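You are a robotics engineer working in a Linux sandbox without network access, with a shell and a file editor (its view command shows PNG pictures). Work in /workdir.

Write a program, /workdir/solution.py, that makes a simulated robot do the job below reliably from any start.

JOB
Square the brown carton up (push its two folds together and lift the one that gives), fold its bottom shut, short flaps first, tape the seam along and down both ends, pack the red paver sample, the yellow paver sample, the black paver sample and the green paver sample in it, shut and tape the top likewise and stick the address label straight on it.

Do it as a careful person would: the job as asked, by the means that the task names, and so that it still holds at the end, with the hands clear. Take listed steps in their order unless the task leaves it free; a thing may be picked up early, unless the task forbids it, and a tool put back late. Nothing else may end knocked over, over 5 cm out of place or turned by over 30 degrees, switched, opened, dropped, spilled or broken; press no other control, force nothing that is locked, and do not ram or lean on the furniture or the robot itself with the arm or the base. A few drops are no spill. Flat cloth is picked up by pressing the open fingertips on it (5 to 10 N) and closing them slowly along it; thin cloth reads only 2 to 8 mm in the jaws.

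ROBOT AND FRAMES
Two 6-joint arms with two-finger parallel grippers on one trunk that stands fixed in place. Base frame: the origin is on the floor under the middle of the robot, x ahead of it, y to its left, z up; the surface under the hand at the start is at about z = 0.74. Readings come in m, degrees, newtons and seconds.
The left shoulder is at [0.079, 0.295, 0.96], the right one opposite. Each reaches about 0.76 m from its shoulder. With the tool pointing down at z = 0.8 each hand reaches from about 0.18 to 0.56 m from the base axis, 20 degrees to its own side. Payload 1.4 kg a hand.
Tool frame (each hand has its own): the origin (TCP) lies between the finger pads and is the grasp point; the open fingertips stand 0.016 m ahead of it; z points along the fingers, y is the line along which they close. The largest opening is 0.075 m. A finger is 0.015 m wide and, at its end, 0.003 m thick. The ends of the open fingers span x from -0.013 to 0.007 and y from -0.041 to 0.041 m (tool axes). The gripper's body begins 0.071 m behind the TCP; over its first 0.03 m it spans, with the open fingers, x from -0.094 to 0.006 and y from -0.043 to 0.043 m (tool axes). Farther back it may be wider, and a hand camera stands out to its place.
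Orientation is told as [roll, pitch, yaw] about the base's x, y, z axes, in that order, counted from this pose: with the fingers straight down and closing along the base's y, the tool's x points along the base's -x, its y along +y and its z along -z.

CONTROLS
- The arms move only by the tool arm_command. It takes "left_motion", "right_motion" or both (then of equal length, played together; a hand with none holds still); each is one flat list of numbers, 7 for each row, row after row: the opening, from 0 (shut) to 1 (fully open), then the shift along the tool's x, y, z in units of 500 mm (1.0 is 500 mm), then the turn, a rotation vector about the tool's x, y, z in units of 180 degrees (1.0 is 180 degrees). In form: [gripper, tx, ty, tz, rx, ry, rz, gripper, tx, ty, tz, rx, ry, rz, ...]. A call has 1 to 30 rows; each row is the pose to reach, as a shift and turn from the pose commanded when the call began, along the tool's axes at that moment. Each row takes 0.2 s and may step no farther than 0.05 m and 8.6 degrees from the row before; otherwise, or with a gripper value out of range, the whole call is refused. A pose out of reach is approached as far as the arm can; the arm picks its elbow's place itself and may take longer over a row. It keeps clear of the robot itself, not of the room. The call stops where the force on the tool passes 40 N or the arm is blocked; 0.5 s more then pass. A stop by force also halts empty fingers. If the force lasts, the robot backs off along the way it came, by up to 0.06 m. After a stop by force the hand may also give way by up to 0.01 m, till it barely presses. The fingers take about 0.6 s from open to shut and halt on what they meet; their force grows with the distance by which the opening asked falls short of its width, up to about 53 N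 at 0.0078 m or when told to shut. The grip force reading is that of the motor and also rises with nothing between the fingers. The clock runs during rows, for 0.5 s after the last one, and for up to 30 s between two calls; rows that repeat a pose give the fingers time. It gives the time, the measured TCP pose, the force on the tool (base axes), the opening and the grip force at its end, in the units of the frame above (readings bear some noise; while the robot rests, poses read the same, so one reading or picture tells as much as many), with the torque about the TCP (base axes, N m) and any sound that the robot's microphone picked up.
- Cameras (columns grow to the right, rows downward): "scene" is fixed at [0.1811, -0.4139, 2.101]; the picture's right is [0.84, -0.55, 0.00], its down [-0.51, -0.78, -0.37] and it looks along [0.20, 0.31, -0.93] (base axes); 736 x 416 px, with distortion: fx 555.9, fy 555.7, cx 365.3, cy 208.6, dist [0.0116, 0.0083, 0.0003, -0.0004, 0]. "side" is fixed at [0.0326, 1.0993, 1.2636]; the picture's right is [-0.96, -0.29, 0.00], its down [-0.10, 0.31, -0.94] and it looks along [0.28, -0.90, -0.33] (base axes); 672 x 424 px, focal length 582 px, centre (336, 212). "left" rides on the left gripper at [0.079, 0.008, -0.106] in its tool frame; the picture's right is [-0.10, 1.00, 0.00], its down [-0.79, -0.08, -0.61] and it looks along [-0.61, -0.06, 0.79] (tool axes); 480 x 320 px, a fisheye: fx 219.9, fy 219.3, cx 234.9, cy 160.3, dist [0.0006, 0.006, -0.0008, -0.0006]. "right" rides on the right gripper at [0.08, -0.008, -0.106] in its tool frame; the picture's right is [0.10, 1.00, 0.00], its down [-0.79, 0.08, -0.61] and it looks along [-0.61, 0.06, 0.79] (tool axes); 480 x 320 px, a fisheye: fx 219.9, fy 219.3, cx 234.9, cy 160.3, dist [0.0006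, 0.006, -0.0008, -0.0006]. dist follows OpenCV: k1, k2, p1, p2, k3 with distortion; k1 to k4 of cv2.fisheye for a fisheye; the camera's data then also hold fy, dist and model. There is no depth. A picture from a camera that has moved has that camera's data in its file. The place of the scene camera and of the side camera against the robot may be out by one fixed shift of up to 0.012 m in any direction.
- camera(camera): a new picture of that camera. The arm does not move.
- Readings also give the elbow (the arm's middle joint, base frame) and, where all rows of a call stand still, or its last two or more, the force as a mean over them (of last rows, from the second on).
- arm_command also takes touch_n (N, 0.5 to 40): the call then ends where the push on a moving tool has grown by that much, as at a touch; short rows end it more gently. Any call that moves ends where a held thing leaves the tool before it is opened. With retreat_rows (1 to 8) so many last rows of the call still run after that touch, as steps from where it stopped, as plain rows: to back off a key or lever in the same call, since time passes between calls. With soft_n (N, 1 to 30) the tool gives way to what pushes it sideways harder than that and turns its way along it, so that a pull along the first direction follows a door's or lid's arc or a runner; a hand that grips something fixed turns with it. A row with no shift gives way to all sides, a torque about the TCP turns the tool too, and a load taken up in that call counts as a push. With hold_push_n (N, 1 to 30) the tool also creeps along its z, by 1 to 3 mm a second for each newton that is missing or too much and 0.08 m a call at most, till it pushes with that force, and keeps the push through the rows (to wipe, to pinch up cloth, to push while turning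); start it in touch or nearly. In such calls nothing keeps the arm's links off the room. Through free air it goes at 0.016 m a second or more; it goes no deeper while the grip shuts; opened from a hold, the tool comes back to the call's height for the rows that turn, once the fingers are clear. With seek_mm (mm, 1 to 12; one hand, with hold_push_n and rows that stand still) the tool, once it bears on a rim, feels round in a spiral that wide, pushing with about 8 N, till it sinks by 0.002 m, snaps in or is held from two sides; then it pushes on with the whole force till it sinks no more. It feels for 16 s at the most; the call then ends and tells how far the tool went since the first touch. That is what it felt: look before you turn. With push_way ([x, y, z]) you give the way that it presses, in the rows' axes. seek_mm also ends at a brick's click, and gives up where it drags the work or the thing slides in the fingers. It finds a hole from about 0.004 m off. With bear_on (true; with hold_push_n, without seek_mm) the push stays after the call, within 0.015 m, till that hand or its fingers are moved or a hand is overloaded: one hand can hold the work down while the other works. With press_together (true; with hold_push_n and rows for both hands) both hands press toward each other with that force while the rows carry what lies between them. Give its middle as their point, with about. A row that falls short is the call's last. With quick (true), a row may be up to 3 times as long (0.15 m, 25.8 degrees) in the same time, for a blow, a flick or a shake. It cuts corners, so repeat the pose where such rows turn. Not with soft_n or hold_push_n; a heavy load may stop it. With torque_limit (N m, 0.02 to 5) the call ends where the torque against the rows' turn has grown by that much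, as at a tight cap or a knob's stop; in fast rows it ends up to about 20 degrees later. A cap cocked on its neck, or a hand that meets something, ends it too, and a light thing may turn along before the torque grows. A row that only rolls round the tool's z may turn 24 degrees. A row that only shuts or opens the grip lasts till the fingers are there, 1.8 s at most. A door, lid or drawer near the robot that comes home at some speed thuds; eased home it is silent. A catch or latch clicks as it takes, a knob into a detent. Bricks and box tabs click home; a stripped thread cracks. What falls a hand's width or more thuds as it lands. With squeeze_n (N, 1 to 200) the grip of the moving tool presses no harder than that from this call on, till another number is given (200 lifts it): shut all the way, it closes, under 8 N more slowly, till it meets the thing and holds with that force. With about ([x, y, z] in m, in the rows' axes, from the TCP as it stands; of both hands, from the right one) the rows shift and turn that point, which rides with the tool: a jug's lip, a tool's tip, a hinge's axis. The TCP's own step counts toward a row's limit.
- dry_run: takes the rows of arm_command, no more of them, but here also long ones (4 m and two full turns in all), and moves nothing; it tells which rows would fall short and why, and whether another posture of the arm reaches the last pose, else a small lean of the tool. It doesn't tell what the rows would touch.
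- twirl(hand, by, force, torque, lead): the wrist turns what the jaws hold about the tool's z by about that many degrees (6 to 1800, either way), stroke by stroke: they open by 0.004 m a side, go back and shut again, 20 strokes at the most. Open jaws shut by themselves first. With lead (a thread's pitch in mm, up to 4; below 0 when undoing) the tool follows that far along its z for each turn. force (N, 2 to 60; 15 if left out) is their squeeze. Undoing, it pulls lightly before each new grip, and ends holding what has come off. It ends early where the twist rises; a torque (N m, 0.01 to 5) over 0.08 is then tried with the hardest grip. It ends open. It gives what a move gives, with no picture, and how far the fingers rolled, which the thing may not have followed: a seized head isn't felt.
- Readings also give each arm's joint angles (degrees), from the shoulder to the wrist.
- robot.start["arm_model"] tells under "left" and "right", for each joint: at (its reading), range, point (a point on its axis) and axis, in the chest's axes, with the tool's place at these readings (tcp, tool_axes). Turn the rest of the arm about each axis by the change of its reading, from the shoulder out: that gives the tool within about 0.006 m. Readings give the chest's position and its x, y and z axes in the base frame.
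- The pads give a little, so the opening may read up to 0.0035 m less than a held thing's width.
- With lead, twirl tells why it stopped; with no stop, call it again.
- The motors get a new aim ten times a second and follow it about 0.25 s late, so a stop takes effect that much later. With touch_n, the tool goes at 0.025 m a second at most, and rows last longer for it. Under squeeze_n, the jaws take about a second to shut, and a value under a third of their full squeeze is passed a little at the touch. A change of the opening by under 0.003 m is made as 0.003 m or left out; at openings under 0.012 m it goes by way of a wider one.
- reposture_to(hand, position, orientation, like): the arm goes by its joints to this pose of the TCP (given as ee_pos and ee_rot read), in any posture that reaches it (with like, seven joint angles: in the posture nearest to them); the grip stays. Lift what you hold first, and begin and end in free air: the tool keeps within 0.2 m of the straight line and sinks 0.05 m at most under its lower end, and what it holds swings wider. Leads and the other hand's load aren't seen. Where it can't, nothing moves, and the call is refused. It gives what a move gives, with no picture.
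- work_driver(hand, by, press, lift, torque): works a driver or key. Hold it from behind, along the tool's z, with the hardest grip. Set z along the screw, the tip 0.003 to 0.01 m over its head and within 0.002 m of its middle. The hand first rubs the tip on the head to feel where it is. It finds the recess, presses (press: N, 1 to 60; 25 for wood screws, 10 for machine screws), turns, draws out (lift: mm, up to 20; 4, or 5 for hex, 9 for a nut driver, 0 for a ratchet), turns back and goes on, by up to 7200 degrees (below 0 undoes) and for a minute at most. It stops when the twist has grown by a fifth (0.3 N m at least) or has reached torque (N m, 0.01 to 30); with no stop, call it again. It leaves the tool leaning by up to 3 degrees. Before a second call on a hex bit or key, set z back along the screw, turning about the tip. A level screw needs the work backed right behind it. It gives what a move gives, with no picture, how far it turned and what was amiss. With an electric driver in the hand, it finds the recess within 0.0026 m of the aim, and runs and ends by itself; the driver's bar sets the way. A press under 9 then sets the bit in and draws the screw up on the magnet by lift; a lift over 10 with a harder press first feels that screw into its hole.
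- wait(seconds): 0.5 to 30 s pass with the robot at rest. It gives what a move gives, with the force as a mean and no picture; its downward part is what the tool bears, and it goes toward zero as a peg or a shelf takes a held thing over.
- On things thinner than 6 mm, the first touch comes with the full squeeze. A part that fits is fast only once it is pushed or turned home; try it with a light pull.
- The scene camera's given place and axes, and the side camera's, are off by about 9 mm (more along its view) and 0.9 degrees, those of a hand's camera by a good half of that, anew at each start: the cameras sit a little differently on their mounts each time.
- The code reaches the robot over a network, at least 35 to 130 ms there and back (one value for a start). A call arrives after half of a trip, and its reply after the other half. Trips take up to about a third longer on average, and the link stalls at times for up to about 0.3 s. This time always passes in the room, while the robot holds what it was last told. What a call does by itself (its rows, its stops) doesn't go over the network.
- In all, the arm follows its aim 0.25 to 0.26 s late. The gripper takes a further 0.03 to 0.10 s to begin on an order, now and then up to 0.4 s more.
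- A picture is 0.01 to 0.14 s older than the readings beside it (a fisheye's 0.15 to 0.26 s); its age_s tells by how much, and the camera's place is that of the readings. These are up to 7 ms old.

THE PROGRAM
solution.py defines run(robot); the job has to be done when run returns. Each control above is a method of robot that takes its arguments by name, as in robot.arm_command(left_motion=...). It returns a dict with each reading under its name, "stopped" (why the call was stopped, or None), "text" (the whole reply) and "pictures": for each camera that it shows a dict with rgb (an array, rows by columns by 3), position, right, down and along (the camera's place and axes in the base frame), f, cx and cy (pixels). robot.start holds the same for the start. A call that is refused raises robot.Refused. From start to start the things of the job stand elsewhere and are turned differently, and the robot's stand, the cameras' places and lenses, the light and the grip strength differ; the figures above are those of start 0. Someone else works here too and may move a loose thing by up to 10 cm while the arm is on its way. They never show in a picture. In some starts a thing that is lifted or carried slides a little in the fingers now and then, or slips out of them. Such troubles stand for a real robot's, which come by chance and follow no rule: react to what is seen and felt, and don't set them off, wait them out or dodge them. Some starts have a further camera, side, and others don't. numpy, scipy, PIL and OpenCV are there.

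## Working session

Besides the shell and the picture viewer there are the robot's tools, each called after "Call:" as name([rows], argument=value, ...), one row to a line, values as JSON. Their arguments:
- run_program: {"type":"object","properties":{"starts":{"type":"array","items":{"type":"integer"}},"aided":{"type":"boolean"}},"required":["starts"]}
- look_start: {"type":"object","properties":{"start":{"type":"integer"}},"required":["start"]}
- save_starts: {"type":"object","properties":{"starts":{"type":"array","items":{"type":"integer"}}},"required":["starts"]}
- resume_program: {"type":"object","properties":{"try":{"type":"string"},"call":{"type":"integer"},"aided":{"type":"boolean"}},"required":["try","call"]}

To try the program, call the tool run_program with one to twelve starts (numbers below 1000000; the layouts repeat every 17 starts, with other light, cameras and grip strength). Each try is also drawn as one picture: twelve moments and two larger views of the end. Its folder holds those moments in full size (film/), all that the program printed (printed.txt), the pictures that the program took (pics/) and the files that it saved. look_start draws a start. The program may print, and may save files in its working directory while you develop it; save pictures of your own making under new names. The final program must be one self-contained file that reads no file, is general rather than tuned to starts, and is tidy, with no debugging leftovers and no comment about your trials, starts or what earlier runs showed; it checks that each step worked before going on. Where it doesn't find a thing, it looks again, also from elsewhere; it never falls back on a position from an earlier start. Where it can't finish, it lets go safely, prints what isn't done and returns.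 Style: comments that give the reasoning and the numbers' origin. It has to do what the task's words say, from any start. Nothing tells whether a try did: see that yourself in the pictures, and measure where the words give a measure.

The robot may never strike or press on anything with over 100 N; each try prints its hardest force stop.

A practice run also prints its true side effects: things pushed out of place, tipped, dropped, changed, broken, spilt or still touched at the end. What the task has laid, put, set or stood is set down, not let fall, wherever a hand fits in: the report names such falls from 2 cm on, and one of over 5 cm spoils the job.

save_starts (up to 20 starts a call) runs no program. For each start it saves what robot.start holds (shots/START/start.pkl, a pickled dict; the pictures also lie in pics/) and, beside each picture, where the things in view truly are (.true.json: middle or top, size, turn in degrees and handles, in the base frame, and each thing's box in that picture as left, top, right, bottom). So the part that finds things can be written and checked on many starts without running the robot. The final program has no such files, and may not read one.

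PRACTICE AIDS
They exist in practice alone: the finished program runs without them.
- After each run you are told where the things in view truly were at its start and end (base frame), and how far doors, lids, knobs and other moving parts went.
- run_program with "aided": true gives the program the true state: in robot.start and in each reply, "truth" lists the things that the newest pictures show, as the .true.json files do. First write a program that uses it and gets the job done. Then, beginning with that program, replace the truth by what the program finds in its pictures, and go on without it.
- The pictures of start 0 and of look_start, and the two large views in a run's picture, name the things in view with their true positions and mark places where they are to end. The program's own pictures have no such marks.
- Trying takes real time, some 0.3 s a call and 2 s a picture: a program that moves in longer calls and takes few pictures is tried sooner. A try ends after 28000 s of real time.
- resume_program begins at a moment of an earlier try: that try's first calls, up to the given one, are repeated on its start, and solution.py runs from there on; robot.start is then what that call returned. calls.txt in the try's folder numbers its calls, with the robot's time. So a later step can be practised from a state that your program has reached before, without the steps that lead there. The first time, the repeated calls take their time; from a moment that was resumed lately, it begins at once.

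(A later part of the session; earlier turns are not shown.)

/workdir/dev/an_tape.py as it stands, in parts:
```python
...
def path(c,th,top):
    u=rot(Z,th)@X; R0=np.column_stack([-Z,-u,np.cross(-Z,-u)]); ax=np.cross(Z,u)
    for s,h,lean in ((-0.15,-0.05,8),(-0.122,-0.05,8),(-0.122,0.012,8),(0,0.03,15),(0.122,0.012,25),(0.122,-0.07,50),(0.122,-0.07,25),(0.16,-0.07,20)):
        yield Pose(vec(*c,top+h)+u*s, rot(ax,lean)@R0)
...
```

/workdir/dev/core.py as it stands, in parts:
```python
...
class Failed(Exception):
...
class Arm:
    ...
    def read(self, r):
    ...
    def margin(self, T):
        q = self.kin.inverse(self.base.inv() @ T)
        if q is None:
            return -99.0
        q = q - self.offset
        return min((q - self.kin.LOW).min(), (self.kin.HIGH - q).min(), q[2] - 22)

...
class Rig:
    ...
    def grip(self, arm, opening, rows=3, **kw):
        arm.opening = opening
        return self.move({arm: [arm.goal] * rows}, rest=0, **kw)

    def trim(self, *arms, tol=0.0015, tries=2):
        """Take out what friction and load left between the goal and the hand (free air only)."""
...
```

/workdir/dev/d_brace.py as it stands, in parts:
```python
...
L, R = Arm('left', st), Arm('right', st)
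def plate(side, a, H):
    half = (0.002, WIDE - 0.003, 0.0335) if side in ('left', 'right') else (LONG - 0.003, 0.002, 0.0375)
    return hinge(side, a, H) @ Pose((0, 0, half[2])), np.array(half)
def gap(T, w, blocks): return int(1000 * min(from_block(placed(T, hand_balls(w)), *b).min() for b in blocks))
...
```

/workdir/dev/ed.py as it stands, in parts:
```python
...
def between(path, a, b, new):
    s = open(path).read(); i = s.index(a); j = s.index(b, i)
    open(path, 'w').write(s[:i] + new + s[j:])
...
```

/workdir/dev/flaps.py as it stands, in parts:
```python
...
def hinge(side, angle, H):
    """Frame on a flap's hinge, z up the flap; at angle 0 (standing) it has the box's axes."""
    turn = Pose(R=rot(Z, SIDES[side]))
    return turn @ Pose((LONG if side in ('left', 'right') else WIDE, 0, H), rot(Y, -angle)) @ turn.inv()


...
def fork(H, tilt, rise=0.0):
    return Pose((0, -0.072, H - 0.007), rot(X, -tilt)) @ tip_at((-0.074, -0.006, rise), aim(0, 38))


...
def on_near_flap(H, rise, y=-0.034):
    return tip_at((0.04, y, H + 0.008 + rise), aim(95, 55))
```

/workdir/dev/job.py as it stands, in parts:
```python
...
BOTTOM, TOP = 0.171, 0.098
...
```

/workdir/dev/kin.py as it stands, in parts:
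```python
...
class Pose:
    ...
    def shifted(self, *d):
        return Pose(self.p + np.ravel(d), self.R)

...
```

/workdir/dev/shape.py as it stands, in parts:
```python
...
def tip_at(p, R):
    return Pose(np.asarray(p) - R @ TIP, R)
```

```bash
cd /workdir/dev; cat core.py flaps.py shape.py plan.py
```

```text
import re
from reg import *

PARK = vec(-75, 5, 90, 70, 90, 0)
SURVEY = {'left': [[-45, 12, 124, 49, 53, 52], [1, 39, 83, 58, 50, 63], [9, -11, 144, 18, 77, 111], [38, 5, 118, 35, 115, 50], [27, 22, 91, 52, 109, 26], [19, 42, 51, 81, 119, 41], [26, 12, 130, -9, 110, -83], [13, 34, 70, 73, 65, -105], [4, 44, 67, 78, 55, -88]],
          'right': [[-47, 17, 116, 41, 49, 42], [0, 7, 128, 36, 51, 86], [36, 19, 78, 82, 117, 49], [24, 25, 73, 62, 104, 33], [12, 33, 63, 71, 59, -37], [41, 0, 136, 21, 124, -109], [20, 0, 141, -2, 95, -107], [0, 35, 70, 71, 60, -112], [-20, 34, 81, 80, 75, -102]]}
FLEX = vec(0, 0.05, 0.05, 0.27, 0.1, 0.1)
PLAY = vec(0.16, 0.07, 0.07, 0.07, 0.07, 0.07)
DRAG = vec(0.35, 0.7, 0.8, 1.4, 1.2, 1.3)
STIFF = vec(80, 80, 80, 10, 10, 10)
TIP = vec(-0.003, 0, 0.014)
MARKS = np.array([[3.5, -40.1, 15.1], [3.5, 40.1, 15.1], [3.3, -62.3, -70.8], [4.0, 63.4, -63.2]]) / 1000


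class Failed(Exception):
    pass


class Upset(Failed):
    pass


def weight_torque(kin, q, masses):
    T, P, A = kin.frames(q)
    tau = np.zeros(6)
    for j, m, c in masses(T, P):
        d = c - P[:j + 1]
        tau[:j + 1] += 9.81 * m * (A[:j + 1, 1] * d[:, 0] - A[:j + 1, 0] * d[:, 1])
    return tau


def link_masses(T, P):
    return ((1, 1.2, (P[1] + P[2]) / 2), (2, 0.9, (P[2] + P[3]) / 2), (3, 0.45, (P[3] + P[4]) / 2),
            (4, 0.4, P[4]), (5, 0.7, T @ vec(-0.044, 0, -0.09)))


def pushing(T, force, point):
    T = Pose(T.p, T.R)
    T.bears = (-np.asarray(force, float), point)
    return T


def steps(a, b, v=0.2, w=35, least=1):
    d, ang = a.gap(b)
    fa, fb = getattr(a, 'bears', None), getattr(b, 'bears', None)
    point = (fb or fa or (0, 0 * Z))[1]
    fa, fb = (f[0] if f else 0 * Z for f in (fa, fb))
    n = max(int(max(d / (v * 0.2), ang / (w * 0.2), np.linalg.norm(fb - fa) / 3)) + 1, least)
    return [pushing(a.toward(b, t), -fa - t * (fb - fa), point) for t in np.arange(1, n + 1) / n]


def through(start, poses, v=0.2, w=35):
    out = []
    for T in poses:
        out += steps(out[-1] if out else start, T, v, w)
    return out


class Arm:
    def __init__(self, side, reading):
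        self.side, self.kin = side, Kinematics(side)
        self.offset, self.base, self.mount = np.zeros(6), Pose(), None
        self.opening = 1.0
        self.load, self.carried = (0.0, 0 * Z), np.zeros((0, 4))
        self.bias, self.lead = np.zeros(6), np.zeros(6)
        self.read(reading)
        self.cmd, self.first = self.motor, self.q
        self.goal = self.at

    def read(self, r):
        s = self.side
        if s + '_ee_pos' in r:
            self.motor = Pose(r[s + '_ee_pos'], rpy_to_R(r[s + '_ee_rot']))
            q = self.kin.inverse(self.motor)
            rough = np.array(r[s + '_joint angles'])[[0, 1, 3, 4, 5, 6]]
            self.q = rough if q is None or np.abs(q - rough).max() > 0.3 else (q + rough) / 2
            self.force, self.torque = np.array(r[s + '_ft_force']), np.array(r[s + '_ft_torque'])
            self.width, self.squeeze = r[s + '_grip_width'], r[s + '_grasp_force']

    def load_torque(self, q, push=None):
        T, P, A = self.kin.frames(q)
        tau = np.zeros(6)
        for force, point in ((-9.81 * self.load[0] * Z, self.load[1]), push or (0 * Z, 0 * Z)):
            tau += (np.cross(T @ point - P, force) * A).sum(1)
        return tau

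    def bend(self, q):
        return self.offset + FLEX * (weight_torque(self.kin, q, link_masses) + self.load_torque(q))

    def pose_of(self, q):
        return self.base @ self.kin.forward(q + self.bend(q))

    @property
    def at(self):
        return self.pose_of(self.q)

    @property
    def miss(self):
        return self.at.gap(self.goal)[0]

    def joints_for(self, T):
        q = self.kin.inverse(self.base.inv() @ T)
        return None if q is None else q - self.bend(q)

    def margin(self, T):
        q = self.kin.inverse(self.base.inv() @ T)
        if q is None:
            return -99.0
        q = q - self.offset
        return min((q - self.kin.LOW).min(), (self.kin.HIGH - q).min(), q[2] - 22)

    def grounded(self, T, force, least):
        """T with the fingertips pushing sideways, and down so hard that they stay on the table even where nothing pushes back."""
        q = self.kin.inverse(self.base.inv() @ T)
        if q is None:
            return T
        tool, P, A = self.kin.frames(q)
        J = np.cross(A, tool @ TIP - P)
        rise = (J[:, 2] / STIFF) @ J
        return pushing(T, force - Z * (least + max(rise @ force / rise[2], 0)), TIP)

    def line(self, *poses, v=0.2, w=35):
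        return through(self.goal, poses, v, w)

    def swing(self, T, v=0.2, w=35, start=None):
        q0, q1 = self.joints_for(start or self.goal), self.joints_for(T)
        if q1 is None:
            raise Failed('the %s hand cannot reach %s' % (self.side, T))
        P = [self.pose_of(q0 + (q1 - q0) * t) for t in np.linspace(0, 1, 9)]
        d, ang = np.max([a.gap(b) for a, b in zip(P, P[1:])], 0) * 8
        n = int(max(d / (v * 0.2), ang / (w * 0.2))) + 1
        return [self.pose_of(q0 + (q1 - q0) * (i + 1) / n) for i in range(n)]

    def motor_rows(self, path, rest):
        """Poses to command so that the hand truly follows the path."""
        last = self.joints_for(self.goal)
        rows = []
        for T in path + [path[-1]] * rest:
            q = self.joints_for(T)
            if q is None:
                raise Failed('the %s hand cannot reach %s' % (self.side, T))
            if last is not None:
                self.lead = np.clip(self.lead + 3 * (q - last), -DRAG, DRAG)
            if rest and len(rows) == len(path) + rest - 1:
                self.lead = np.zeros(6)
            last = q
            q = q + self.lead + self.bias - np.degrees(self.load_torque(q, getattr(T, 'bears', None)) / STIFF)
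            q = np.clip(q, np.maximum(self.kin.LOW + 0.3, [-999, -999, 17, -999, -999, -999]), self.kin.HIGH - 0.3)
            rows.append(self.kin.forward(q))
        return rows


class Rig:
    def __init__(self, robot):
        self.robot = robot
        self.left, self.right = Arm('left', robot.start), Arm('right', robot.start)
        self.arms = (self.left, self.right)
        self.scene_pose = None
        self.heard = ''

    def other(self, arm):
        return self.left if arm is self.right else self.right

    def call(self, name, **kw):
        r = getattr(self.robot, name)(**kw)
        self.heard += str(r.get('heard') or '')
        for a in self.arms:
            a.read(r)
        return r

    def send(self, rows, **kw):
        """Play motor poses, 30 rows a call; the reason if the robot stopped them."""
        while True:
            fine = {a: [a.cmd] for a in rows}
            for row in zip(*rows.values()):
                d, ang = np.max([p[-1].gap(T) for p, T in zip(fine.values(), row)], 0)
                k = int(max(d / 0.048, ang / 8.3)) + 1
                for p, T in zip(fine.values(), row):
                    p += [p[-1].toward(T, j / k) for j in range(1, k + 1)]
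            total = len(p) - 1
            size = -(-total // -(-total // 30))
            motion = {}
            for a, p in fine.items():
                D = [a.cmd.inv() @ T for T in p[1:size + 1]]
                motion[a.side + '_motion'] = [float(x) for T in D for x in (a.opening, *(T.p / 0.5), *(rotvec(T.R) / np.pi))]
            stop = self.call('arm_command', **motion, **kw)['stopped']
            if not stop:
                for a, p in fine.items():
                    a.cmd = p[size]
                if size == total:
                    return None
                rows = {a: p[size + 1:] for a, p in fine.items()}
                continue
            # Any stop sets the commands of both hands to where the hands are.
            row = re.search(r'row (\d+)', stop)
            row = min(int(row.group(1)), size) if row else size
            idle = {a: a.cmd for a in self.arms if a not in rows}
            for a in self.arms:
                a.cmd = a.motor
            if 'left the tool' in stop and not any(a.load[0] for a in rows):     # a flap leaves the fingers often
                rows = {a: p[row:] for a, p in fine.items()}
                rows.update({a: [T] * (total + 1 - row) for a, T in idle.items()})
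                continue
            for a, p in fine.items():
                if "row's line" in stop:
                    line = [S.toward(T, t) for S, T in zip(p, p[1:row + 1]) for t in np.linspace(0, 1, 11)]
                    a.cmd = min(line, key=lambda T: np.linalg.norm(T.p - a.motor.p))
                a.goal, a.lead = a.at, np.zeros(6)
            for a, T in idle.items():
                if "row's line" in stop and T.gap(a.cmd)[0] > 0.008:
                    self.send({a: [T] * 2})
                else:
                    a.goal = a.at
            return stop

    def move(self, paths, rest=2, **kw):
        n = max(len(p) for p in paths.values())
        stop = self.send({a: a.motor_rows(list(p) + [p[-1]] * (n - len(p)), rest) for a, p in paths.items()}, **kw)
        if not stop:
            for a, p in paths.items():
                a.goal = p[-1]
        for a in paths:
            if a.load[0] and (a.width < 0.012 or 'left the tool' in (stop or '')):
                raise Upset('the %s hand lost its load' % a.side)
        return stop

    def go(self, arm, *poses, v=0.2, w=35, **kw):
        return self.move({arm: arm.line(*poses, v=v, w=w)}, **kw)

    def both(self, *pairs, v=0.2, w=35, **kw):
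        """Both hands pass their poses, given as (left, right), at the same moments."""
        paths = {a: [a.goal] for a in self.arms}
        for pair in pairs:
            n = max(len(steps(p[-1], T, v, w)) for p, T in zip(paths.values(), pair))
            for p, T in zip(paths.values(), pair):
                p += steps(p[-1], T, v, w, n)
        return self.move({a: p[1:] for a, p in paths.items()}, **kw)

    def jump(self, arm, T, **kw):
        return self.move({arm: arm.swing(T)}, **kw)

    def grip(self, arm, opening, rows=3, **kw):
        arm.opening = opening
        return self.move({arm: [arm.goal] * rows}, rest=0, **kw)

    def trim(self, *arms, tol=0.0015, tries=2):
        """Take out what friction and load left between the goal and the hand (free air only)."""
        for _ in range(tries):
            off = [a for a in arms if a.miss > tol or a.at.gap(a.goal)[1] > 1.0]
            if not off:
                return
            for a in off:
                e = a.joints_for(a.goal) - a.q
                a.lead = np.clip(4 * e, -DRAG, DRAG)
                a.bias += e - np.clip(e, -DRAG, DRAG)
            self.move({a: [a.goal] * 2 for a in off})

    def resync(self, arm):
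        T = arm.kin.forward(arm.joints_for(arm.goal) - np.degrees(arm.load_torque(arm.q) / STIFF))
        self.call('reposture_to', hand=arm.side, position=[float(x) for x in T.p], orientation=[float(x) for x in R_to_rpy(T.R)])
        arm.cmd, arm.bias, arm.lead = T, np.zeros(6), np.zeros(6)

    def look(self, camera):
        p = Picture(self.call('camera', camera=camera)['pictures'][camera])
        for a in self.arms:
            if a.side == camera:
                p.q, p.lag = a.q, np.tanh((a.q - a.kin.inverse(a.cmd)) / 0.3)
                if a.mount is None:
                    a.mount = a.motor.inv() @ p.pose
                p.pose = a.pose_of(a.q + PLAY * p.lag) @ a.mount
        if camera == 'scene' and self.scene_pose:
            p.pose = self.scene_pose
        return p

    def park(self, *arms):
        self.move({a: a.swing(a.pose_of(PARK)) for a in arms or self.arms})


def finger_marks(pictures):
    """Pixels of the two fingertips and the fingers' two outer corners; the hand stays put in its own pictures."""
    g = np.percentile(np.array([p.rgb.max(-1) for p in pictures], np.float32), 85, axis=0)
    g = cv2.resize(g.astype(np.float32), None, fx=4, fy=4, interpolation=cv2.INTER_CUBIC)
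    dark, light = np.median(g[1080:1200, 760:1160]), np.median(g[200:400, 500:1400])
    n, lab = cv2.connectedComponents((g < 0.55 * dark + 0.45 * light).astype(np.uint8))
    hand = lab == np.bincount(lab[1080:1200, 760:1160].ravel(), minlength=n)[1:].argmax() + 1
    v, u = np.nonzero(hand[:1100])
    marks = []
    for side, dv, du in ((-1, 1, 0), (1, 1, 0), (-1, 0, 1), (1, 0, 1)):
        half = (u - 940) * side > 0
        s = (-dv * v + du * side * u)[half]
        top = s > s.max() - 4
        marks.append((u[half][top].mean(), v[half][top].mean()))
    return (np.array(marks) + 0.5) / 4 - 0.5


def level_hit(T, rays, z=TABLE):
    d = rays @ T.R.T
    return (T.p + d * ((z - T.p[2]) / d[:, 2])[:, None])[:, :2]


def calibrate(rig, scene, shots):
    """Fit the scene camera's pose and each arm's joint zeros, base and camera mount to the pictures."""
    grid = Grid()
    ref = texture(scene, grid)[0]
    given = scene.pose
    mounts = {a: a.mount for a in rig.arms}
    marks = {a: shots[a][0].local_rays(finger_marks(shots[a])) for a in rig.arms}
    spread = np.r_[[0.009] * 3, [0.012] * 3, np.tile(np.r_[0.008, 0.015, 0.015, [0.04] * 3, [0.006] * 3, [0.008] * 3, 0.012, 0.012, 0.006, 0.004, 0.006], 2)]

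    def apply(z):
        x = z * spread
        for a, y in zip(rig.arms, (x[6:23], x[23:])):
            a.offset, a.mount = np.degrees(y[:6]), nudged(mounts[a], y[6:12])
            a.base = Pose().turned(X, np.degrees(y[15]), a.kin.base).turned(Y, np.degrees(y[16]) - 0.5, a.kin.base).shifted(y[12:15])
            # The hand's axes are read degrees off, its place only millimetres: so the likeliest base undoes the joints' shift.
            a.base = a.base.shifted(a.kin.forward(a.first).p - a.kin.forward(a.first + a.offset).p)
        return nudged(given, x[:6])

    def camera_pose(a, p):
        return a.pose_of(p.q + PLAY * p.lag) @ a.mount

    def misses(z):
        S = apply(z)
        return [level_hit(camera_pose(a, p), rays) - level_hit(S, seen) for a, p, rays, seen in pairs]

    def residual(z):
        out = [m.ravel() / 0.006 for m in misses(z)]
        for a in rig.arms:
            d = a.mount.inv() @ (MARKS if a is rig.right else MARKS[[1, 0, 3, 2]] * [1, -1, 1])
            out.append((d / np.linalg.norm(d, axis=1)[:, None] - marks[a]).ravel() / 0.002)
        return np.concatenate(out + [z])

    z = np.zeros(len(spread))
    for final in (False, True):
        scene.pose = apply(z)
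        ref = texture(scene, grid)[0]
        pairs = []
        for a in rig.arms:
            for p in shots[a]:
                found = locate(p, ref, grid, camera_pose(a, p), final)
                if found and len(found[1]) >= 20:
                    pick = np.random.default_rng(0).permutation(len(found[1]))[:60]
                    pairs.append((a, p, p.local_rays(found[1][pick]), scene.local_rays(scene.project(found[2][pick]))))
        for _ in range(3):
            z = least_squares(residual, z, max_nfev=4, loss='soft_l1', f_scale=2.0).x
            rms = np.array([np.sqrt((m ** 2).mean()) for m in misses(z)])
            if rms.max() < 0.003:
                break
            pairs.pop(rms.argmax())
    rig.scene_pose = scene.pose = apply(z)
    for a in rig.arms:
        a.goal = a.pose_of(a.kin.inverse(a.cmd))
        for p in shots[a]:
            p.pose = camera_pose(a, p)
    return min(sum(p[0] is a for p in pairs) for a in rig.arms)

from plan import *

LONG, WIDE, FLAP = 0.112, 0.0766, 0.075     # half length and half width to the walls' middles; a flap's depth
SIDES = {'right': 0, 'far': 90, 'left': 180, 'near': -90}


def hinge(side, angle, H):
    """Frame on a flap's hinge, z up the flap; at angle 0 (standing) it has the box's axes."""
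    turn = Pose(R=rot(Z, SIDES[side]))
    return turn @ Pose((LONG if side in ('left', 'right') else WIDE, 0, H), rot(Y, -angle)) @ turn.inv()


def on_flap(side, angle, H, radius, across, R, off=0.004):
    """Hand with its tip on the outer face of a flap, and the direction in which it pushes."""
    F, out = hinge(side, angle, H), rot(Z, SIDES[side]) @ X
    return tip_at(F @ (off * out + across * np.abs(np.cross(Z, out)) + radius * Z), R), -F.R @ out


def pinch(side, angle, H, radius=0.05):
    return hinge(side, angle, H) @ Pose((-0.06, 0, radius), aim(0, 50))


def fork(H, tilt, rise=0.0):
    return Pose((0, -0.072, H - 0.007), rot(X, -tilt)) @ tip_at((-0.074, -0.006, rise), aim(0, 38))


def straddle(H, y=0.0, rise=0.0):
    return tip_at((-0.07, y, H + 0.008 + rise), aim(0, 45))


def on_near_flap(H, rise, y=-0.034):
    return tip_at((0.04, y, H + 0.008 + rise), aim(95, 55))
from core import *


def hand_balls(width):
    """The hand as balls (x, y, z, radius) in its tool frame."""
    h = width / 2
    finger = [(-0.003, 0.002, 0.012, 0.004), (-0.004, 0.003, -0.005, 0.006), (-0.002, 0.007, -0.03, 0.007), (-0.025, 0.007, -0.03, 0.007),
              (-0.004, 0.013, -0.06, 0.011), (-0.04, 0.012, -0.055, 0.011), (-0.08, 0.013, -0.07, 0.011)]
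    balls = [(x, s * (h + y), z, r) for x, y, z, r in finger for s in (-1, 1)]
    balls += [(x, y, -0.086, 0.015) for x in (-0.009, -0.044, -0.079) for y in (-0.03, 0, 0.03)]
    balls += [(-0.044, 0, -0.125, 0.033), (-0.044, 0, -0.166, 0.042), (0.083, 0, -0.112, 0.02), (0.05, 0, -0.115, 0.01), (0.02, 0, -0.115, 0.012)]
    return np.array(balls)


def placed(T, balls):
    return np.c_[T @ balls[:, :3], balls[:, 3]]


def arm_balls(kin, T, width):
    q = kin.inverse(T)
    if q is None:
        return placed(T, hand_balls(width))
    P = kin.frames(q)[1]
    links = [(*(a + t * (b - a)), 0.042) for a, b in ((P[1], P[2]), (P[2], P[3])) for t in np.linspace(0.15, 1, 6)]
    return np.r_[placed(T, hand_balls(width)), links]


GUN_BALLS = np.array([(0, 0, z, 0.013) for z in (-0.014, 0.014)] + [(-0.105 + 0.03 * np.cos(a), 0.06 + 0.03 * np.sin(a), 0, 0.03) for a in np.arange(8) * np.pi / 4]
                     + [(x, 0.033, 0, 0.018) for x in np.linspace(-0.28, -0.17, 5)] + [(-0.04, 0.018, z, 0.018) for z in (-0.012, 0.012)])


def between(a, b):
    return (np.linalg.norm(a[:, None, :3] - b[:, :3], axis=-1) - a[:, None, 3] - b[:, 3]).min()


def from_block(balls, T, half):
    d = np.abs(T.inv() @ balls[:, :3]) - half
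    return np.linalg.norm(np.maximum(d, 0), axis=1) + np.minimum(d.max(1), 0) - balls[:, 3]


def aim(azimuth, dip, roll=0.0):
    """Tool axes with the fingers pointing toward azimuth, dip degrees below the level; at roll 0 they close level and the camera is below."""
    return rot(Z, azimuth) @ rot(Y, dip - 90) @ DOWN @ rot(Z, roll)


def tip_at(p, R):
    return Pose(np.asarray(p) - R @ TIP, R)
from shape import *

PLATFORM = (Pose((0.02, 0, 0.70)), vec(0.15, 0.6, 0.20))


def body_balls(arm, Q):
    """Centres (postures x balls x 3) and radii of the hand, its load and the two long links."""
    p, R, P, _ = arm.kin.chain(np.atleast_2d(Q) + arm.offset)
    hand = np.r_[hand_balls(arm.opening * 0.075), arm.carried]
    t = np.linspace(0.15, 1, 6)[:, None]
    links = [P[:, [i]] + t * (P[:, [i + 1]] - P[:, [i]]) for i in (1, 2)]
    centres = np.concatenate([p[:, None] + hand[:, :3] @ R.transpose(0, 2, 1), *links], 1)
    return arm.base @ centres, np.r_[hand[:, 3], [0.042] * 12]


def clearance(arm, Q, blocks, other=None, floor=True):
    C, r = body_balls(arm, Q)
    gap = C[..., 2] - TABLE + (0 if floor else 0.05 * (r < 0.01) + 0.01)
    for T, half in blocks:
        d = np.abs((C - T.p) @ T.R) - half
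        gap = np.minimum(gap, np.linalg.norm(np.maximum(d, 0), axis=-1) + np.minimum(d.max(-1), 0))
    if other:
        D, s = body_balls(other, other.q)
        d2 = (C * C).sum(-1)[..., None] + (D[0] * D[0]).sum(-1) - 2 * C @ D[0].T
        gap = np.minimum(gap, (np.sqrt(np.maximum(d2, 0)) - s).min(-1) - 0.02)
    return (gap - r).min(-1)


def ease(arm, poses, blocks, margin=20.0, room=0.025):
    """1 where the arm has its margin to the joint limits and room to the blocks at all poses; below 0 where it can't be there."""
    Q = [arm.kin.inverse(arm.base.inv() @ T) for T in poses]
    if any(q is None for q in Q):
        return -9.0
    Q = np.array(Q) - arm.offset
    joints = arm.kin.room(Q).min() / margin
    return min(joints, 1.0, clearance(arm, Q, blocks + [PLATFORM], floor=False).min() / room) if joints > 0 else joints


def route(arm, T, blocks, other=None, room=0.028):
    """Joint-space corners of a way to T that keeps `room` from everything, less only near its two ends."""
    q0, q1 = arm.joints_for(arm.goal), arm.joints_for(T)
    if q1 is None:
        raise Failed('the %s hand cannot reach its place' % arm.side)
    ends = np.minimum(0.7 * clearance(arm, [q0, q1], blocks, other), clearance(arm, [q0, q1], blocks, other)) - 0.002
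    reach = vec(0.4, 0.45, 0.35, 0.25, 0.2, 0.1) * np.pi / 180      # metres that a degree moves the hand
    far = lambda a, b: np.linalg.norm((a - b) * reach, axis=-1)

    def free(a, b):
        Q = np.linspace(a, b, int(far(a, b) / 0.012) + 2)
        need = np.minimum(room, np.minimum(ends[0] + 0.15 * far(Q, q0), ends[1] + 0.15 * far(Q, q1)))
        return (clearance(arm, Q, blocks, other) >= need).all()

    if free(q0, q1):
        return [q1]
    # Corners to try: the two ends lifted or drawn back, the straight way with the shoulder raised, and random postures round it.
    backed = [arm.joints_for(E.along(0, 0, -back).shifted(0, 0, up)) for E in (arm.goal, T) for back in (0, 0.06) for up in (0.06, 0.12, 0.2)]
    backed = [q for q in backed if q is not None] + [q - lift * np.eye(6)[1] for q in np.linspace(q0, q1, 7) for lift in (10, 20, 32)]
    rng, n = np.random.default_rng(0), 900
    V = q0 + np.clip(rng.uniform(-0.3, 1.3, (n, 1)), 0, 1) * (q1 - q0) + rng.normal(0, 1, (n, 6)) * rng.choice([6, 12, 25], (n, 1))
    V = np.concatenate([np.reshape(backed, (-1, 6)), V])
    keep = (arm.kin.room(V) > 4) & (clearance(arm, V, blocks, other) > room)
    rank = (far(V, q0) + far(V, q1)) * (np.arange(len(V)) >= len(backed))
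    V = V[keep][np.argsort(rank[keep])][:150]
    outs, ins = [v for v in V if free(q0, v)], [v for v in V if free(v, q1)]
    pairs = sorted(((a, b) for a in outs for b in ins), key=lambda p: far(q0, p[0]) + far(*p) + far(p[1], q1))
    for a, b in pairs[:150] + pairs[150::9]:
        if free(a, b):
            return [a, b, q1] if far(a, b) else [a, q1]
    if room > 0.012:
        return route(arm, T, blocks, other, room / 2)
    raise Failed('the %s hand finds no free way' % arm.side)


def way(rig, arm, T, blocks):
    path = []
    for q in route(arm, T, blocks + [PLATFORM], rig.other(arm)):
        path += arm.swing(arm.pose_of(q), start=path[-1] if path else None)
    return path[:-1] + [T]


def travel(rig, arm, T, blocks, *then, v=0.1):
    return rig.move({arm: way(rig, arm, T, blocks) + through(T, then, v)})
```

```bash
cd /workdir/dev; cat harness.py d_fork.py show.py ed.py
```

```text
"""Practice harness: logs, extra pictures, checkpoints."""
import sys, glob, os
os.environ.setdefault('OMP_NUM_THREADS', '1')
sys.path.insert(0, '/workdir/dev')
import job, core, see
from job import *
from dbg import *
from xh import body
cv2.setNumThreads(1)
HELP = ('look', 'travel', 'park', 'release', 'lay', 'look', 'views', 'carrying', '<lambda>', '<listcomp>')
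def where():
    f = sys._getframe(1)
    while f and (not f.f_code.co_filename.endswith('job.py') or f.f_code.co_name in HELP): f = f.f_back
    return f'{f.f_code.co_name}:{f.f_lineno}' if f else '?'
def xyz(T): return '(%.3f %.3f %.0f)' % (*T.p[:2], yaw_of(T))
def true_pose(name, near):
    T = S['truth'] or []
    key = dict(label='address label', carton='brown carton', gun='red tape gun').get(name, 'paver sample')
    c = [t for t in T if t['name'] == key]
    if not c: return None
    t = min(c, key=lambda t: np.linalg.norm(np.array(t['centre'][:2]) - near.p[:2]))
    P = on_table(*t['centre'][:2], t['yaw'] + 90 * (name not in ('gun', 'carton')))
    return (P.along(0.1415, -0.051, 0) if name == 'gun' else P), t.get('tilt'), t['centre'][2]
J = dict(snaps={}, job=None)
_move, _spot, _box, _fit = Rig.move, Job.spot_in, Job.see_box, job.fit
def move(rig, paths, *a, **kw):
    j, w = J['job'], where(); heard = len(rig.heard)
    try: stop = _move(rig, paths, *a, **kw)
    except Failed as e: say(w, 'EXC', e); raise
    B = j.box or Pose()
    txt = [f"{a.side[0]} e{(B.R.T @ (a.at.p - a.goal.p) * 1000).round().astype(int)} F{(B.R.T @ a.force).round().astype(int)} w{a.width * 1000:.1f}" for a in rig.arms if a in paths or np.abs(getattr(a.goal, 'bears', (0 * Z,))[0]).max() > 0]
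    if not w.startswith('survey'): say(w, *txt, 'STOP ' + stop[:90] if stop else '', rig.heard[heard:][:60])
    for key, cams in J['snaps'].items():
        if w.startswith(key) and (':' not in key or w == key): look(j, w.replace(':', ''), *cams)
    return stop
def look(j, tag, *cams):
    cams = [c for c in cams or ('side',) if c != 'side' or 'side' in J['cams']] or ['scene']
    snap(j.rig, tag, *cams)
    b = body()
    say('  snap', tag, b and xyz(b), angles())
def spot_in(j, pictures, name):
    ok = _spot(j, pictures, name)
    t = name in j.at and true_pose(name, j.at[name])
    say('  SEE', name, ok, name in j.at and xyz(j.at[name]), t and ('err', ((j.at[name].p - t[0].p)[:2] * 1000).round().astype(int), round(wrap(yaw_of(j.at[name]) - yaw_of(t[0]), 180)), 'tilt', t[1]), 'share %.2f' % J['share'])
    return ok
def fit_(pictures, kind, shape, guess, extra=(), **kw):
    r = _fit(pictures, kind, shape, guess, extra, **kw); J['share'] = r[2]
    if extra:
        b = body(); c = thing('brown carton')
        say('  FIT', where(), 'guess', xyz(guess), 'got', xyz(r[0]), np.round(r[1]), 'share %.2f' % r[2], 'true', b and xyz(b), c and (c['centre'], c['yaw'], c['tilt']), 'wall', wall()[0], angles())
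    return r
Rig.move, Job.spot_in, job.fit = move, spot_in, fit_
def plan_of(j):
    out = []
    for name, step in j.steps():
        out += [(name + ' short', j.fold_short_flaps), (name + ' long', j.fold_long_flaps)] if step == j.shut else [(name, step)]
    return out
def make(last=99, snaps={}, hook=None, ends=('scene', 'side')):
    @guarded
    def run(robot):
        J['snaps'], first = snaps, 0
        if robot.start.get('time_s', 0) > 0:
            key = np.r_[robot.start['time_s'], robot.start['left_ee_pos'], robot.start['right_ee_pos']]
            found = min(glob.glob('/workdir/runs/*/ck_*.key'), key=lambda f: np.abs(np.loadtxt(f) - key).max())
            run_, name = found.split('/')[-2], found.split('/')[-1][3:-4]
            j = restore(run_, name, robot); first = int(name); J['cams'] = j.cams; say('resumed', found, np.abs(np.loadtxt(found) - key).max())
        else:
            j = S['obj'] = Job(robot); j.cams = J['cams'] = list(robot.start['pictures'])
        J['job'] = j
        if hook: hook(j)
        for i, (name, step) in list(enumerate(plan_of(j)))[first:last + 1]:
            say('=== STEP', i, name)
            try: step()
            except Exception as e:
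                print('FAILED', i, name, [f'{f.name}:{f.lineno}' for f in traceback.extract_tb(e.__traceback__) if f.filename.endswith('job.py')], repr(e)[:120])
                say(traceback.format_exc()[-500:]); look(j, 'fail', 'scene', 'side', 'left', 'right'); checkpoint('crash', j)
                return
            if i: look(j, 'end%02d' % i, *ends)
            r = j.rig.call('wait', seconds=0.5)
            checkpoint('%02d' % (i + 1), j); np.savetxt('ck_%02d.key' % (i + 1), np.r_[r['time_s'], r['left_ee_pos'], r['right_ee_pos']])
        print('done to', i)
    return run
exec(open('d_brace.py').read().split('for az, dip, roll in')[0])
H = BOTTOM
rim = (Pose((-LONG + 0.03, 0, H - 0.01)), vec(0.032, WIDE, 0.0115))
for dip in (38, 45):
  for r in (0.022, 0.028, 0.035):
    for a in (60, 65, 70):
        T = hinge('near', a, H) @ tip_at((-0.074, 0, r), aim(0, dip))
        print(dip, r, a, 'far', gap(T, 0.003, [plate('far', 0, H)]), 'rim', gap(T, 0.003, [rim]), gap(T, 0.013, [rim]), [int(min(L.margin(B @ T.shifted(dx, 0, 0)) for dx in (0, -0.05))) for B in boxes])
T = fork(H, 48); print('fork', gap(T, 0.013, [plate('far', 0, H)]), gap(T, 0.013, [rim]))
"""Compact view of a run's log: python dev/show.py RUN [from-regex] [max lines]"""
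import sys, re, glob
d = sorted(glob.glob('/workdir/runs/' + (sys.argv[1] if len(sys.argv) > 1 else '') + '*'))[-1]
lines = open(d + '/log.txt').read().split('\n'); pat = sys.argv[2] if len(sys.argv) > 2 else ''; n = int(sys.argv[3]) if len(sys.argv) > 3 else 200
i = next((i for i, l in enumerate(lines) if re.search(pat, l)), 0); out = []
def flaps(l):
    v = dict(re.findall(r'(\w+)=(-?\d+)', l))
    return ' '.join(f'{k}{v[k]}' for k in ('lw', 'rbf', 'lbf', 'fbf', 'Kbf', 'rtf', 'ltf', 'ftf', 'Ktf') if k in v and (abs(int(v[k])) > 2 or k == 'lw'))
for l in lines[i:]:
    if not l.startswith('[') or 'checkpoint' in l and 'crash' in l or 'Traceback' in l: continue
    l = re.sub(r'\[ +', '[', re.sub(r' +', ' ', l))
    if ' snap ' in l:
        m = re.search(r'\((.*?)\)', l); t = ' | ' + (m.group(1).replace('0.', '.') if m else '') + ' ' + flaps(l)
        if out: out[-1] += t
        continue
    if ' ODD ' in l and 'stopped' in l: continue
    if ' FIT ' in l: l = re.sub(r' wall .*', '', l)[:150].replace('0.', '.')
    out.append(l.replace('fold_right_flap', 'SR').replace('fold_left_flap', 'SL').replace('fold_long_flaps', 'G').replace("('err', array(", 'err').replace(' w0.0', '').rstrip()[:190])
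print(d); print('\n'.join(out[:n]))
def sub(path, old, new, cnt=1):
    s = open(path).read()
    assert s.count(old) >= 1, (path, old[:70])
    open(path, 'w').write(s.replace(old, new) if cnt == 0 else s.replace(old, new, cnt))
def between(path, a, b, new):
    s = open(path).read(); i = s.index(a); j = s.index(b, i)
    open(path, 'w').write(s[:i] + new + s[j:])
J, SEE, C, FL, PL, SH = ('/workdir/dev/%s.py' % n for n in ('job', 'see', 'core', 'flaps', 'plan', 'shape'))
```

```bash
cd /workdir/dev; cat d_brace.py | head -20; cat > d_fork.py <<'EOF'
exec(open('d_brace.py').read().split('for az, dip, roll in')[0])
for H in (BOTTOM, TOP):
  rim = (Pose((-LONG + 0.03, 0, H - 0.01)), vec(0.032, WIDE, 0.0115))
  for dip in (26, 30, 34):
    for r in (0.03, 0.04):
      for a in (45, 68):
        T = hinge('near', a, H) @ tip_at((-0.086, 0, r), aim(0, dip))
        print(H, dip, r, a, 'far', gap(T, 0.003, [plate('far', 0, H)]), 'rim', gap(T, 0.003, [rim]), gap(T, 0.013, [rim]), [int(min(L.margin(B @ T.shifted(dx, 0, 0)) for dx in (0, -0.04))) for B in boxes])
  for az, dip in ((95, 55), (95, 62), (95, 70), (80, 62), (80, 70), (70, 75)):
    print(az, dip, [int(min(R.margin(B @ tip_at((0.04, -0.034, H + 0.008 + rise), aim(az, dip))) for rise in (0, 0.06))) for B in boxes])
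EOF
python d_fork.py
```

```text
import pickle
from job import *
st = pickle.load(open('/workdir/shots/9/start.pkl', 'rb'))
L, R = Arm('left', st), Arm('right', st)
def plate(side, a, H):
    half = (0.002, WIDE - 0.003, 0.0335) if side in ('left', 'right') else (LONG - 0.003, 0.002, 0.0375)
    return hinge(side, a, H) @ Pose((0, 0, half[2])), np.array(half)
def gap(T, w, blocks): return int(1000 * min(from_block(placed(T, hand_balls(w)), *b).min() for b in blocks))
boxes = [on_table(x, y, yaw) for x, y, yaw in ((0.39, -0.08, -48), (0.42, -0.06, -48), (0.445, -0.05, -44), (0.40, -0.12, -52))]
def prong(side, a, H, r, y, Rm, w):
    T = on_flap(side, a, H, r, y, Rm)[0]
    return T.along(0, np.sign(Rm[0, 1]) * w / 2, 0)
for az, dip, roll in [(az, dip, roll) for az in (110, 118, 125) for dip in (57, 62) for roll in (12, 20, 28)]:
    Rm = aim(az, dip, roll); d = Rm[:, 1] * np.sign(Rm[0, 1]); H = BOTTOM
    T = prong('right', 103, H, 0.042, 0.028, Rm, 0.05)
    path = [prong('right', a, H, r, 0.028, Rm, 0.075) for a, r in ((30, 0.055), (60, 0.048), (103, 0.042))]
    print(az, dip, roll, 'd', d.round(2), 'near0', min(gap(P, 0.075, [plate('near', 0, H)]) for P in path), 'near30', gap(T, 0.05, [plate('near', 30, H)]), 'near40', gap(T, 0.05, [plate('near', 40, H)]), 'far', min(gap(P, 0.075, [plate('far', 0, H)]) for P in path),
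          'joints', [int(min(R.margin(B @ P) for P in path)) for B in boxes], 'top', [int(R.margin(B @ path[-1].shifted(0, 0, TOP - BOTTOM))) for B in boxes])
print('old', gap(on_flap('right', 103, H, 0.042, 0.035, aim(125, 57, 12))[0], 0, [plate('near', 30, H)]))
for az, dip, roll, y in [(20, 58, -75, -0.02)] + [(az, dip, roll, y) for az in (-20, -10, 0) for dip in (50, 58) for roll in (75, 90) for y in (0.02, 0.035)]:
0.171 26 0.03 45 far 29 rim 13 10 [18, 20, 22, 26]
0.171 26 0.03 68 far 16 rim 2 -1 [14, 17, 19, 20]
0.171 26 0.04 45 far 26 rim 20 17 [19, 21, 23, 27]
0.171 26 0.04 68 far 10 rim 6 1 [14, 18, 20, 22]
0.171 30 0.03 45 far 22 rim 13 10 [21, 24, 26, 30]
0.171 30 0.03 68 far 9 rim 2 -1 [17, 20, 22, 26]
0.171 30 0.04 45 far 20 rim 21 17 [22, 25, 27, 31]
0.171 30 0.04 68 far 2 rim 6 1 [17, 22, 23, 27]
0.171 34 0.03 45 far 16 rim 14 10 [25, 28, 30, 34]
0.171 34 0.03 68 far 2 rim 2 -1 [20, 24, 25, 29]
0.171 34 0.04 45 far 14 rim 21 17 [26, 30, 31, 35]
0.171 34 0.04 68 far -4 rim 6 2 [21, 25, 26, 30]
95 55 [46, 46, 44, 46]
95 62 [37, 36, 33, 37]
95 70 [27, 24, 20, 27]
80 62 [39, 38, 36, 39]
80 70 [28, 26, 23, 29]
70 75 [21, 18, 14, 22]
0.098 26 0.03 45 far 29 rim 13 10 [13, 16, 18, 22]
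0.098 26 0.03 68 far 16 rim 2 -1 [-10, -4, -3, 0]
0.098 26 0.04 45 far 26 rim 20 17 [13, 16, 18, 23]
0.098 26 0.04 68 far 10 rim 6 1 [-8, -2, -1, 1]
0.098 30 0.03 45 far 22 rim 13 10 [16, 19, 21, 25]
0.098 30 0.03 68 far 9 rim 2 -1 [-3, 3, 3, 6]
0.098 30 0.04 45 far 20 rim 21 17 [16, 19, 21, 26]
0.098 30 0.04 68 far 2 rim 6 1 [0, 5, 5, 8]
0.098 34 0.03 45 far 16 rim 14 10 [19, 22, 24, 28]
0.098 34 0.03 68 far 2 rim 2 -1 [4, 11, 11, 13]
0.098 34 0.04 45 far 14 rim 21 17 [19, 23, 25, 29]
0.098 34 0.04 68 far -4 rim 6 2 [7, 14, 13, 15]
95 55 [45, 54, 60, 43]
95 62 [53, 52, 49, 51]
95 70 [43, 41, 37, 43]
80 62 [51, 55, 52, 49]
80 70 [45, 42, 39, 45]
70 75 [38, 35, 31, 38]
```

```bash
cd /workdir/dev; cat > /tmp/e1.py <<'EOF'
import sys; sys.path.insert(0,'/workdir/dev')
from ed import *
between(J, "        rig.go(L, P(fork(H, 48), -6 * Z), w=15)\n", "        def far(angle, radius=0.05, f=0):", '''
        def near(angle, x=-0.087, f=0):
            return P(hinge('near', angle, H) @ tip_at((x, 0, 0.035), aim(0, 35)), -f * Z)
        rig.go(L, P(fork(H, 46), -6 * Z), near(42), v=0.06, w=15)
        rig.grip(L, 0)
        rig.go(L, near(50, f=2), near(66, f=3), w=18)
        # Only on a flap this low does a fingertip hold by friction; on a steeper one it pushes the box away.
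        rig.go(R, P(on_near_flap(H, 0.07, -0.04)), P(on_near_flap(H, 0.04, -0.03)), v=0.12)
        rig.trim(R)
        rig.go(R, P(on_near_flap(H, 0.022, -0.03)), P(on_near_flap(H, 0.016, -0.03), -6 * Z), v=0.04)
        rig.grip(L, 0.17)
        rig.go(L, near(66, -0.135), near(55, -0.145).shifted(0, 0, 0.04), v=0.07)
        rig.go(R, P(on_near_flap(H, 0.008, -0.03), -9 * Z), P(on_near_flap(H, -0.002, -0.03), -13 * Z), v=0.04)
        if R.miss > 0.018:
            raise Failed('the near flap does not go down')

''')
EOF
python /tmp/e1.py; cat dryall.sh; timeout 500 bash dryall.sh 6 2>&1 | tail -12; tail -3 ../runs/066*/calls.txt; sed -n 191p ../runs/066*/calls.txt | cut -c1-100; ls ../runs | tail -3
```

```text
cd /workdir/dev; export OMP_NUM_THREADS=1 OPENBLAS_NUM_THREADS=1; echo ${@:-0 1 2 3 4 5 6 7 8 9 10 11 12 13 14 15 16} | tr ' ' '\n' | xargs -P2 -n1 python dry.py 2>&1 | sort -n
6 (0.43 -0.08 -52) (0.47 -0.15 -80) (0.54 -0.54 40) t 666 cpu 18 puts 4 nudges 0 slides 5 fold_right_flap:624r=4 tape:757fix=8 
234 300.4 s camera
235 300.5 s camera
236 300.5 s camera
191 252.6 s wait
064_start40
065_start40
066_start40
```

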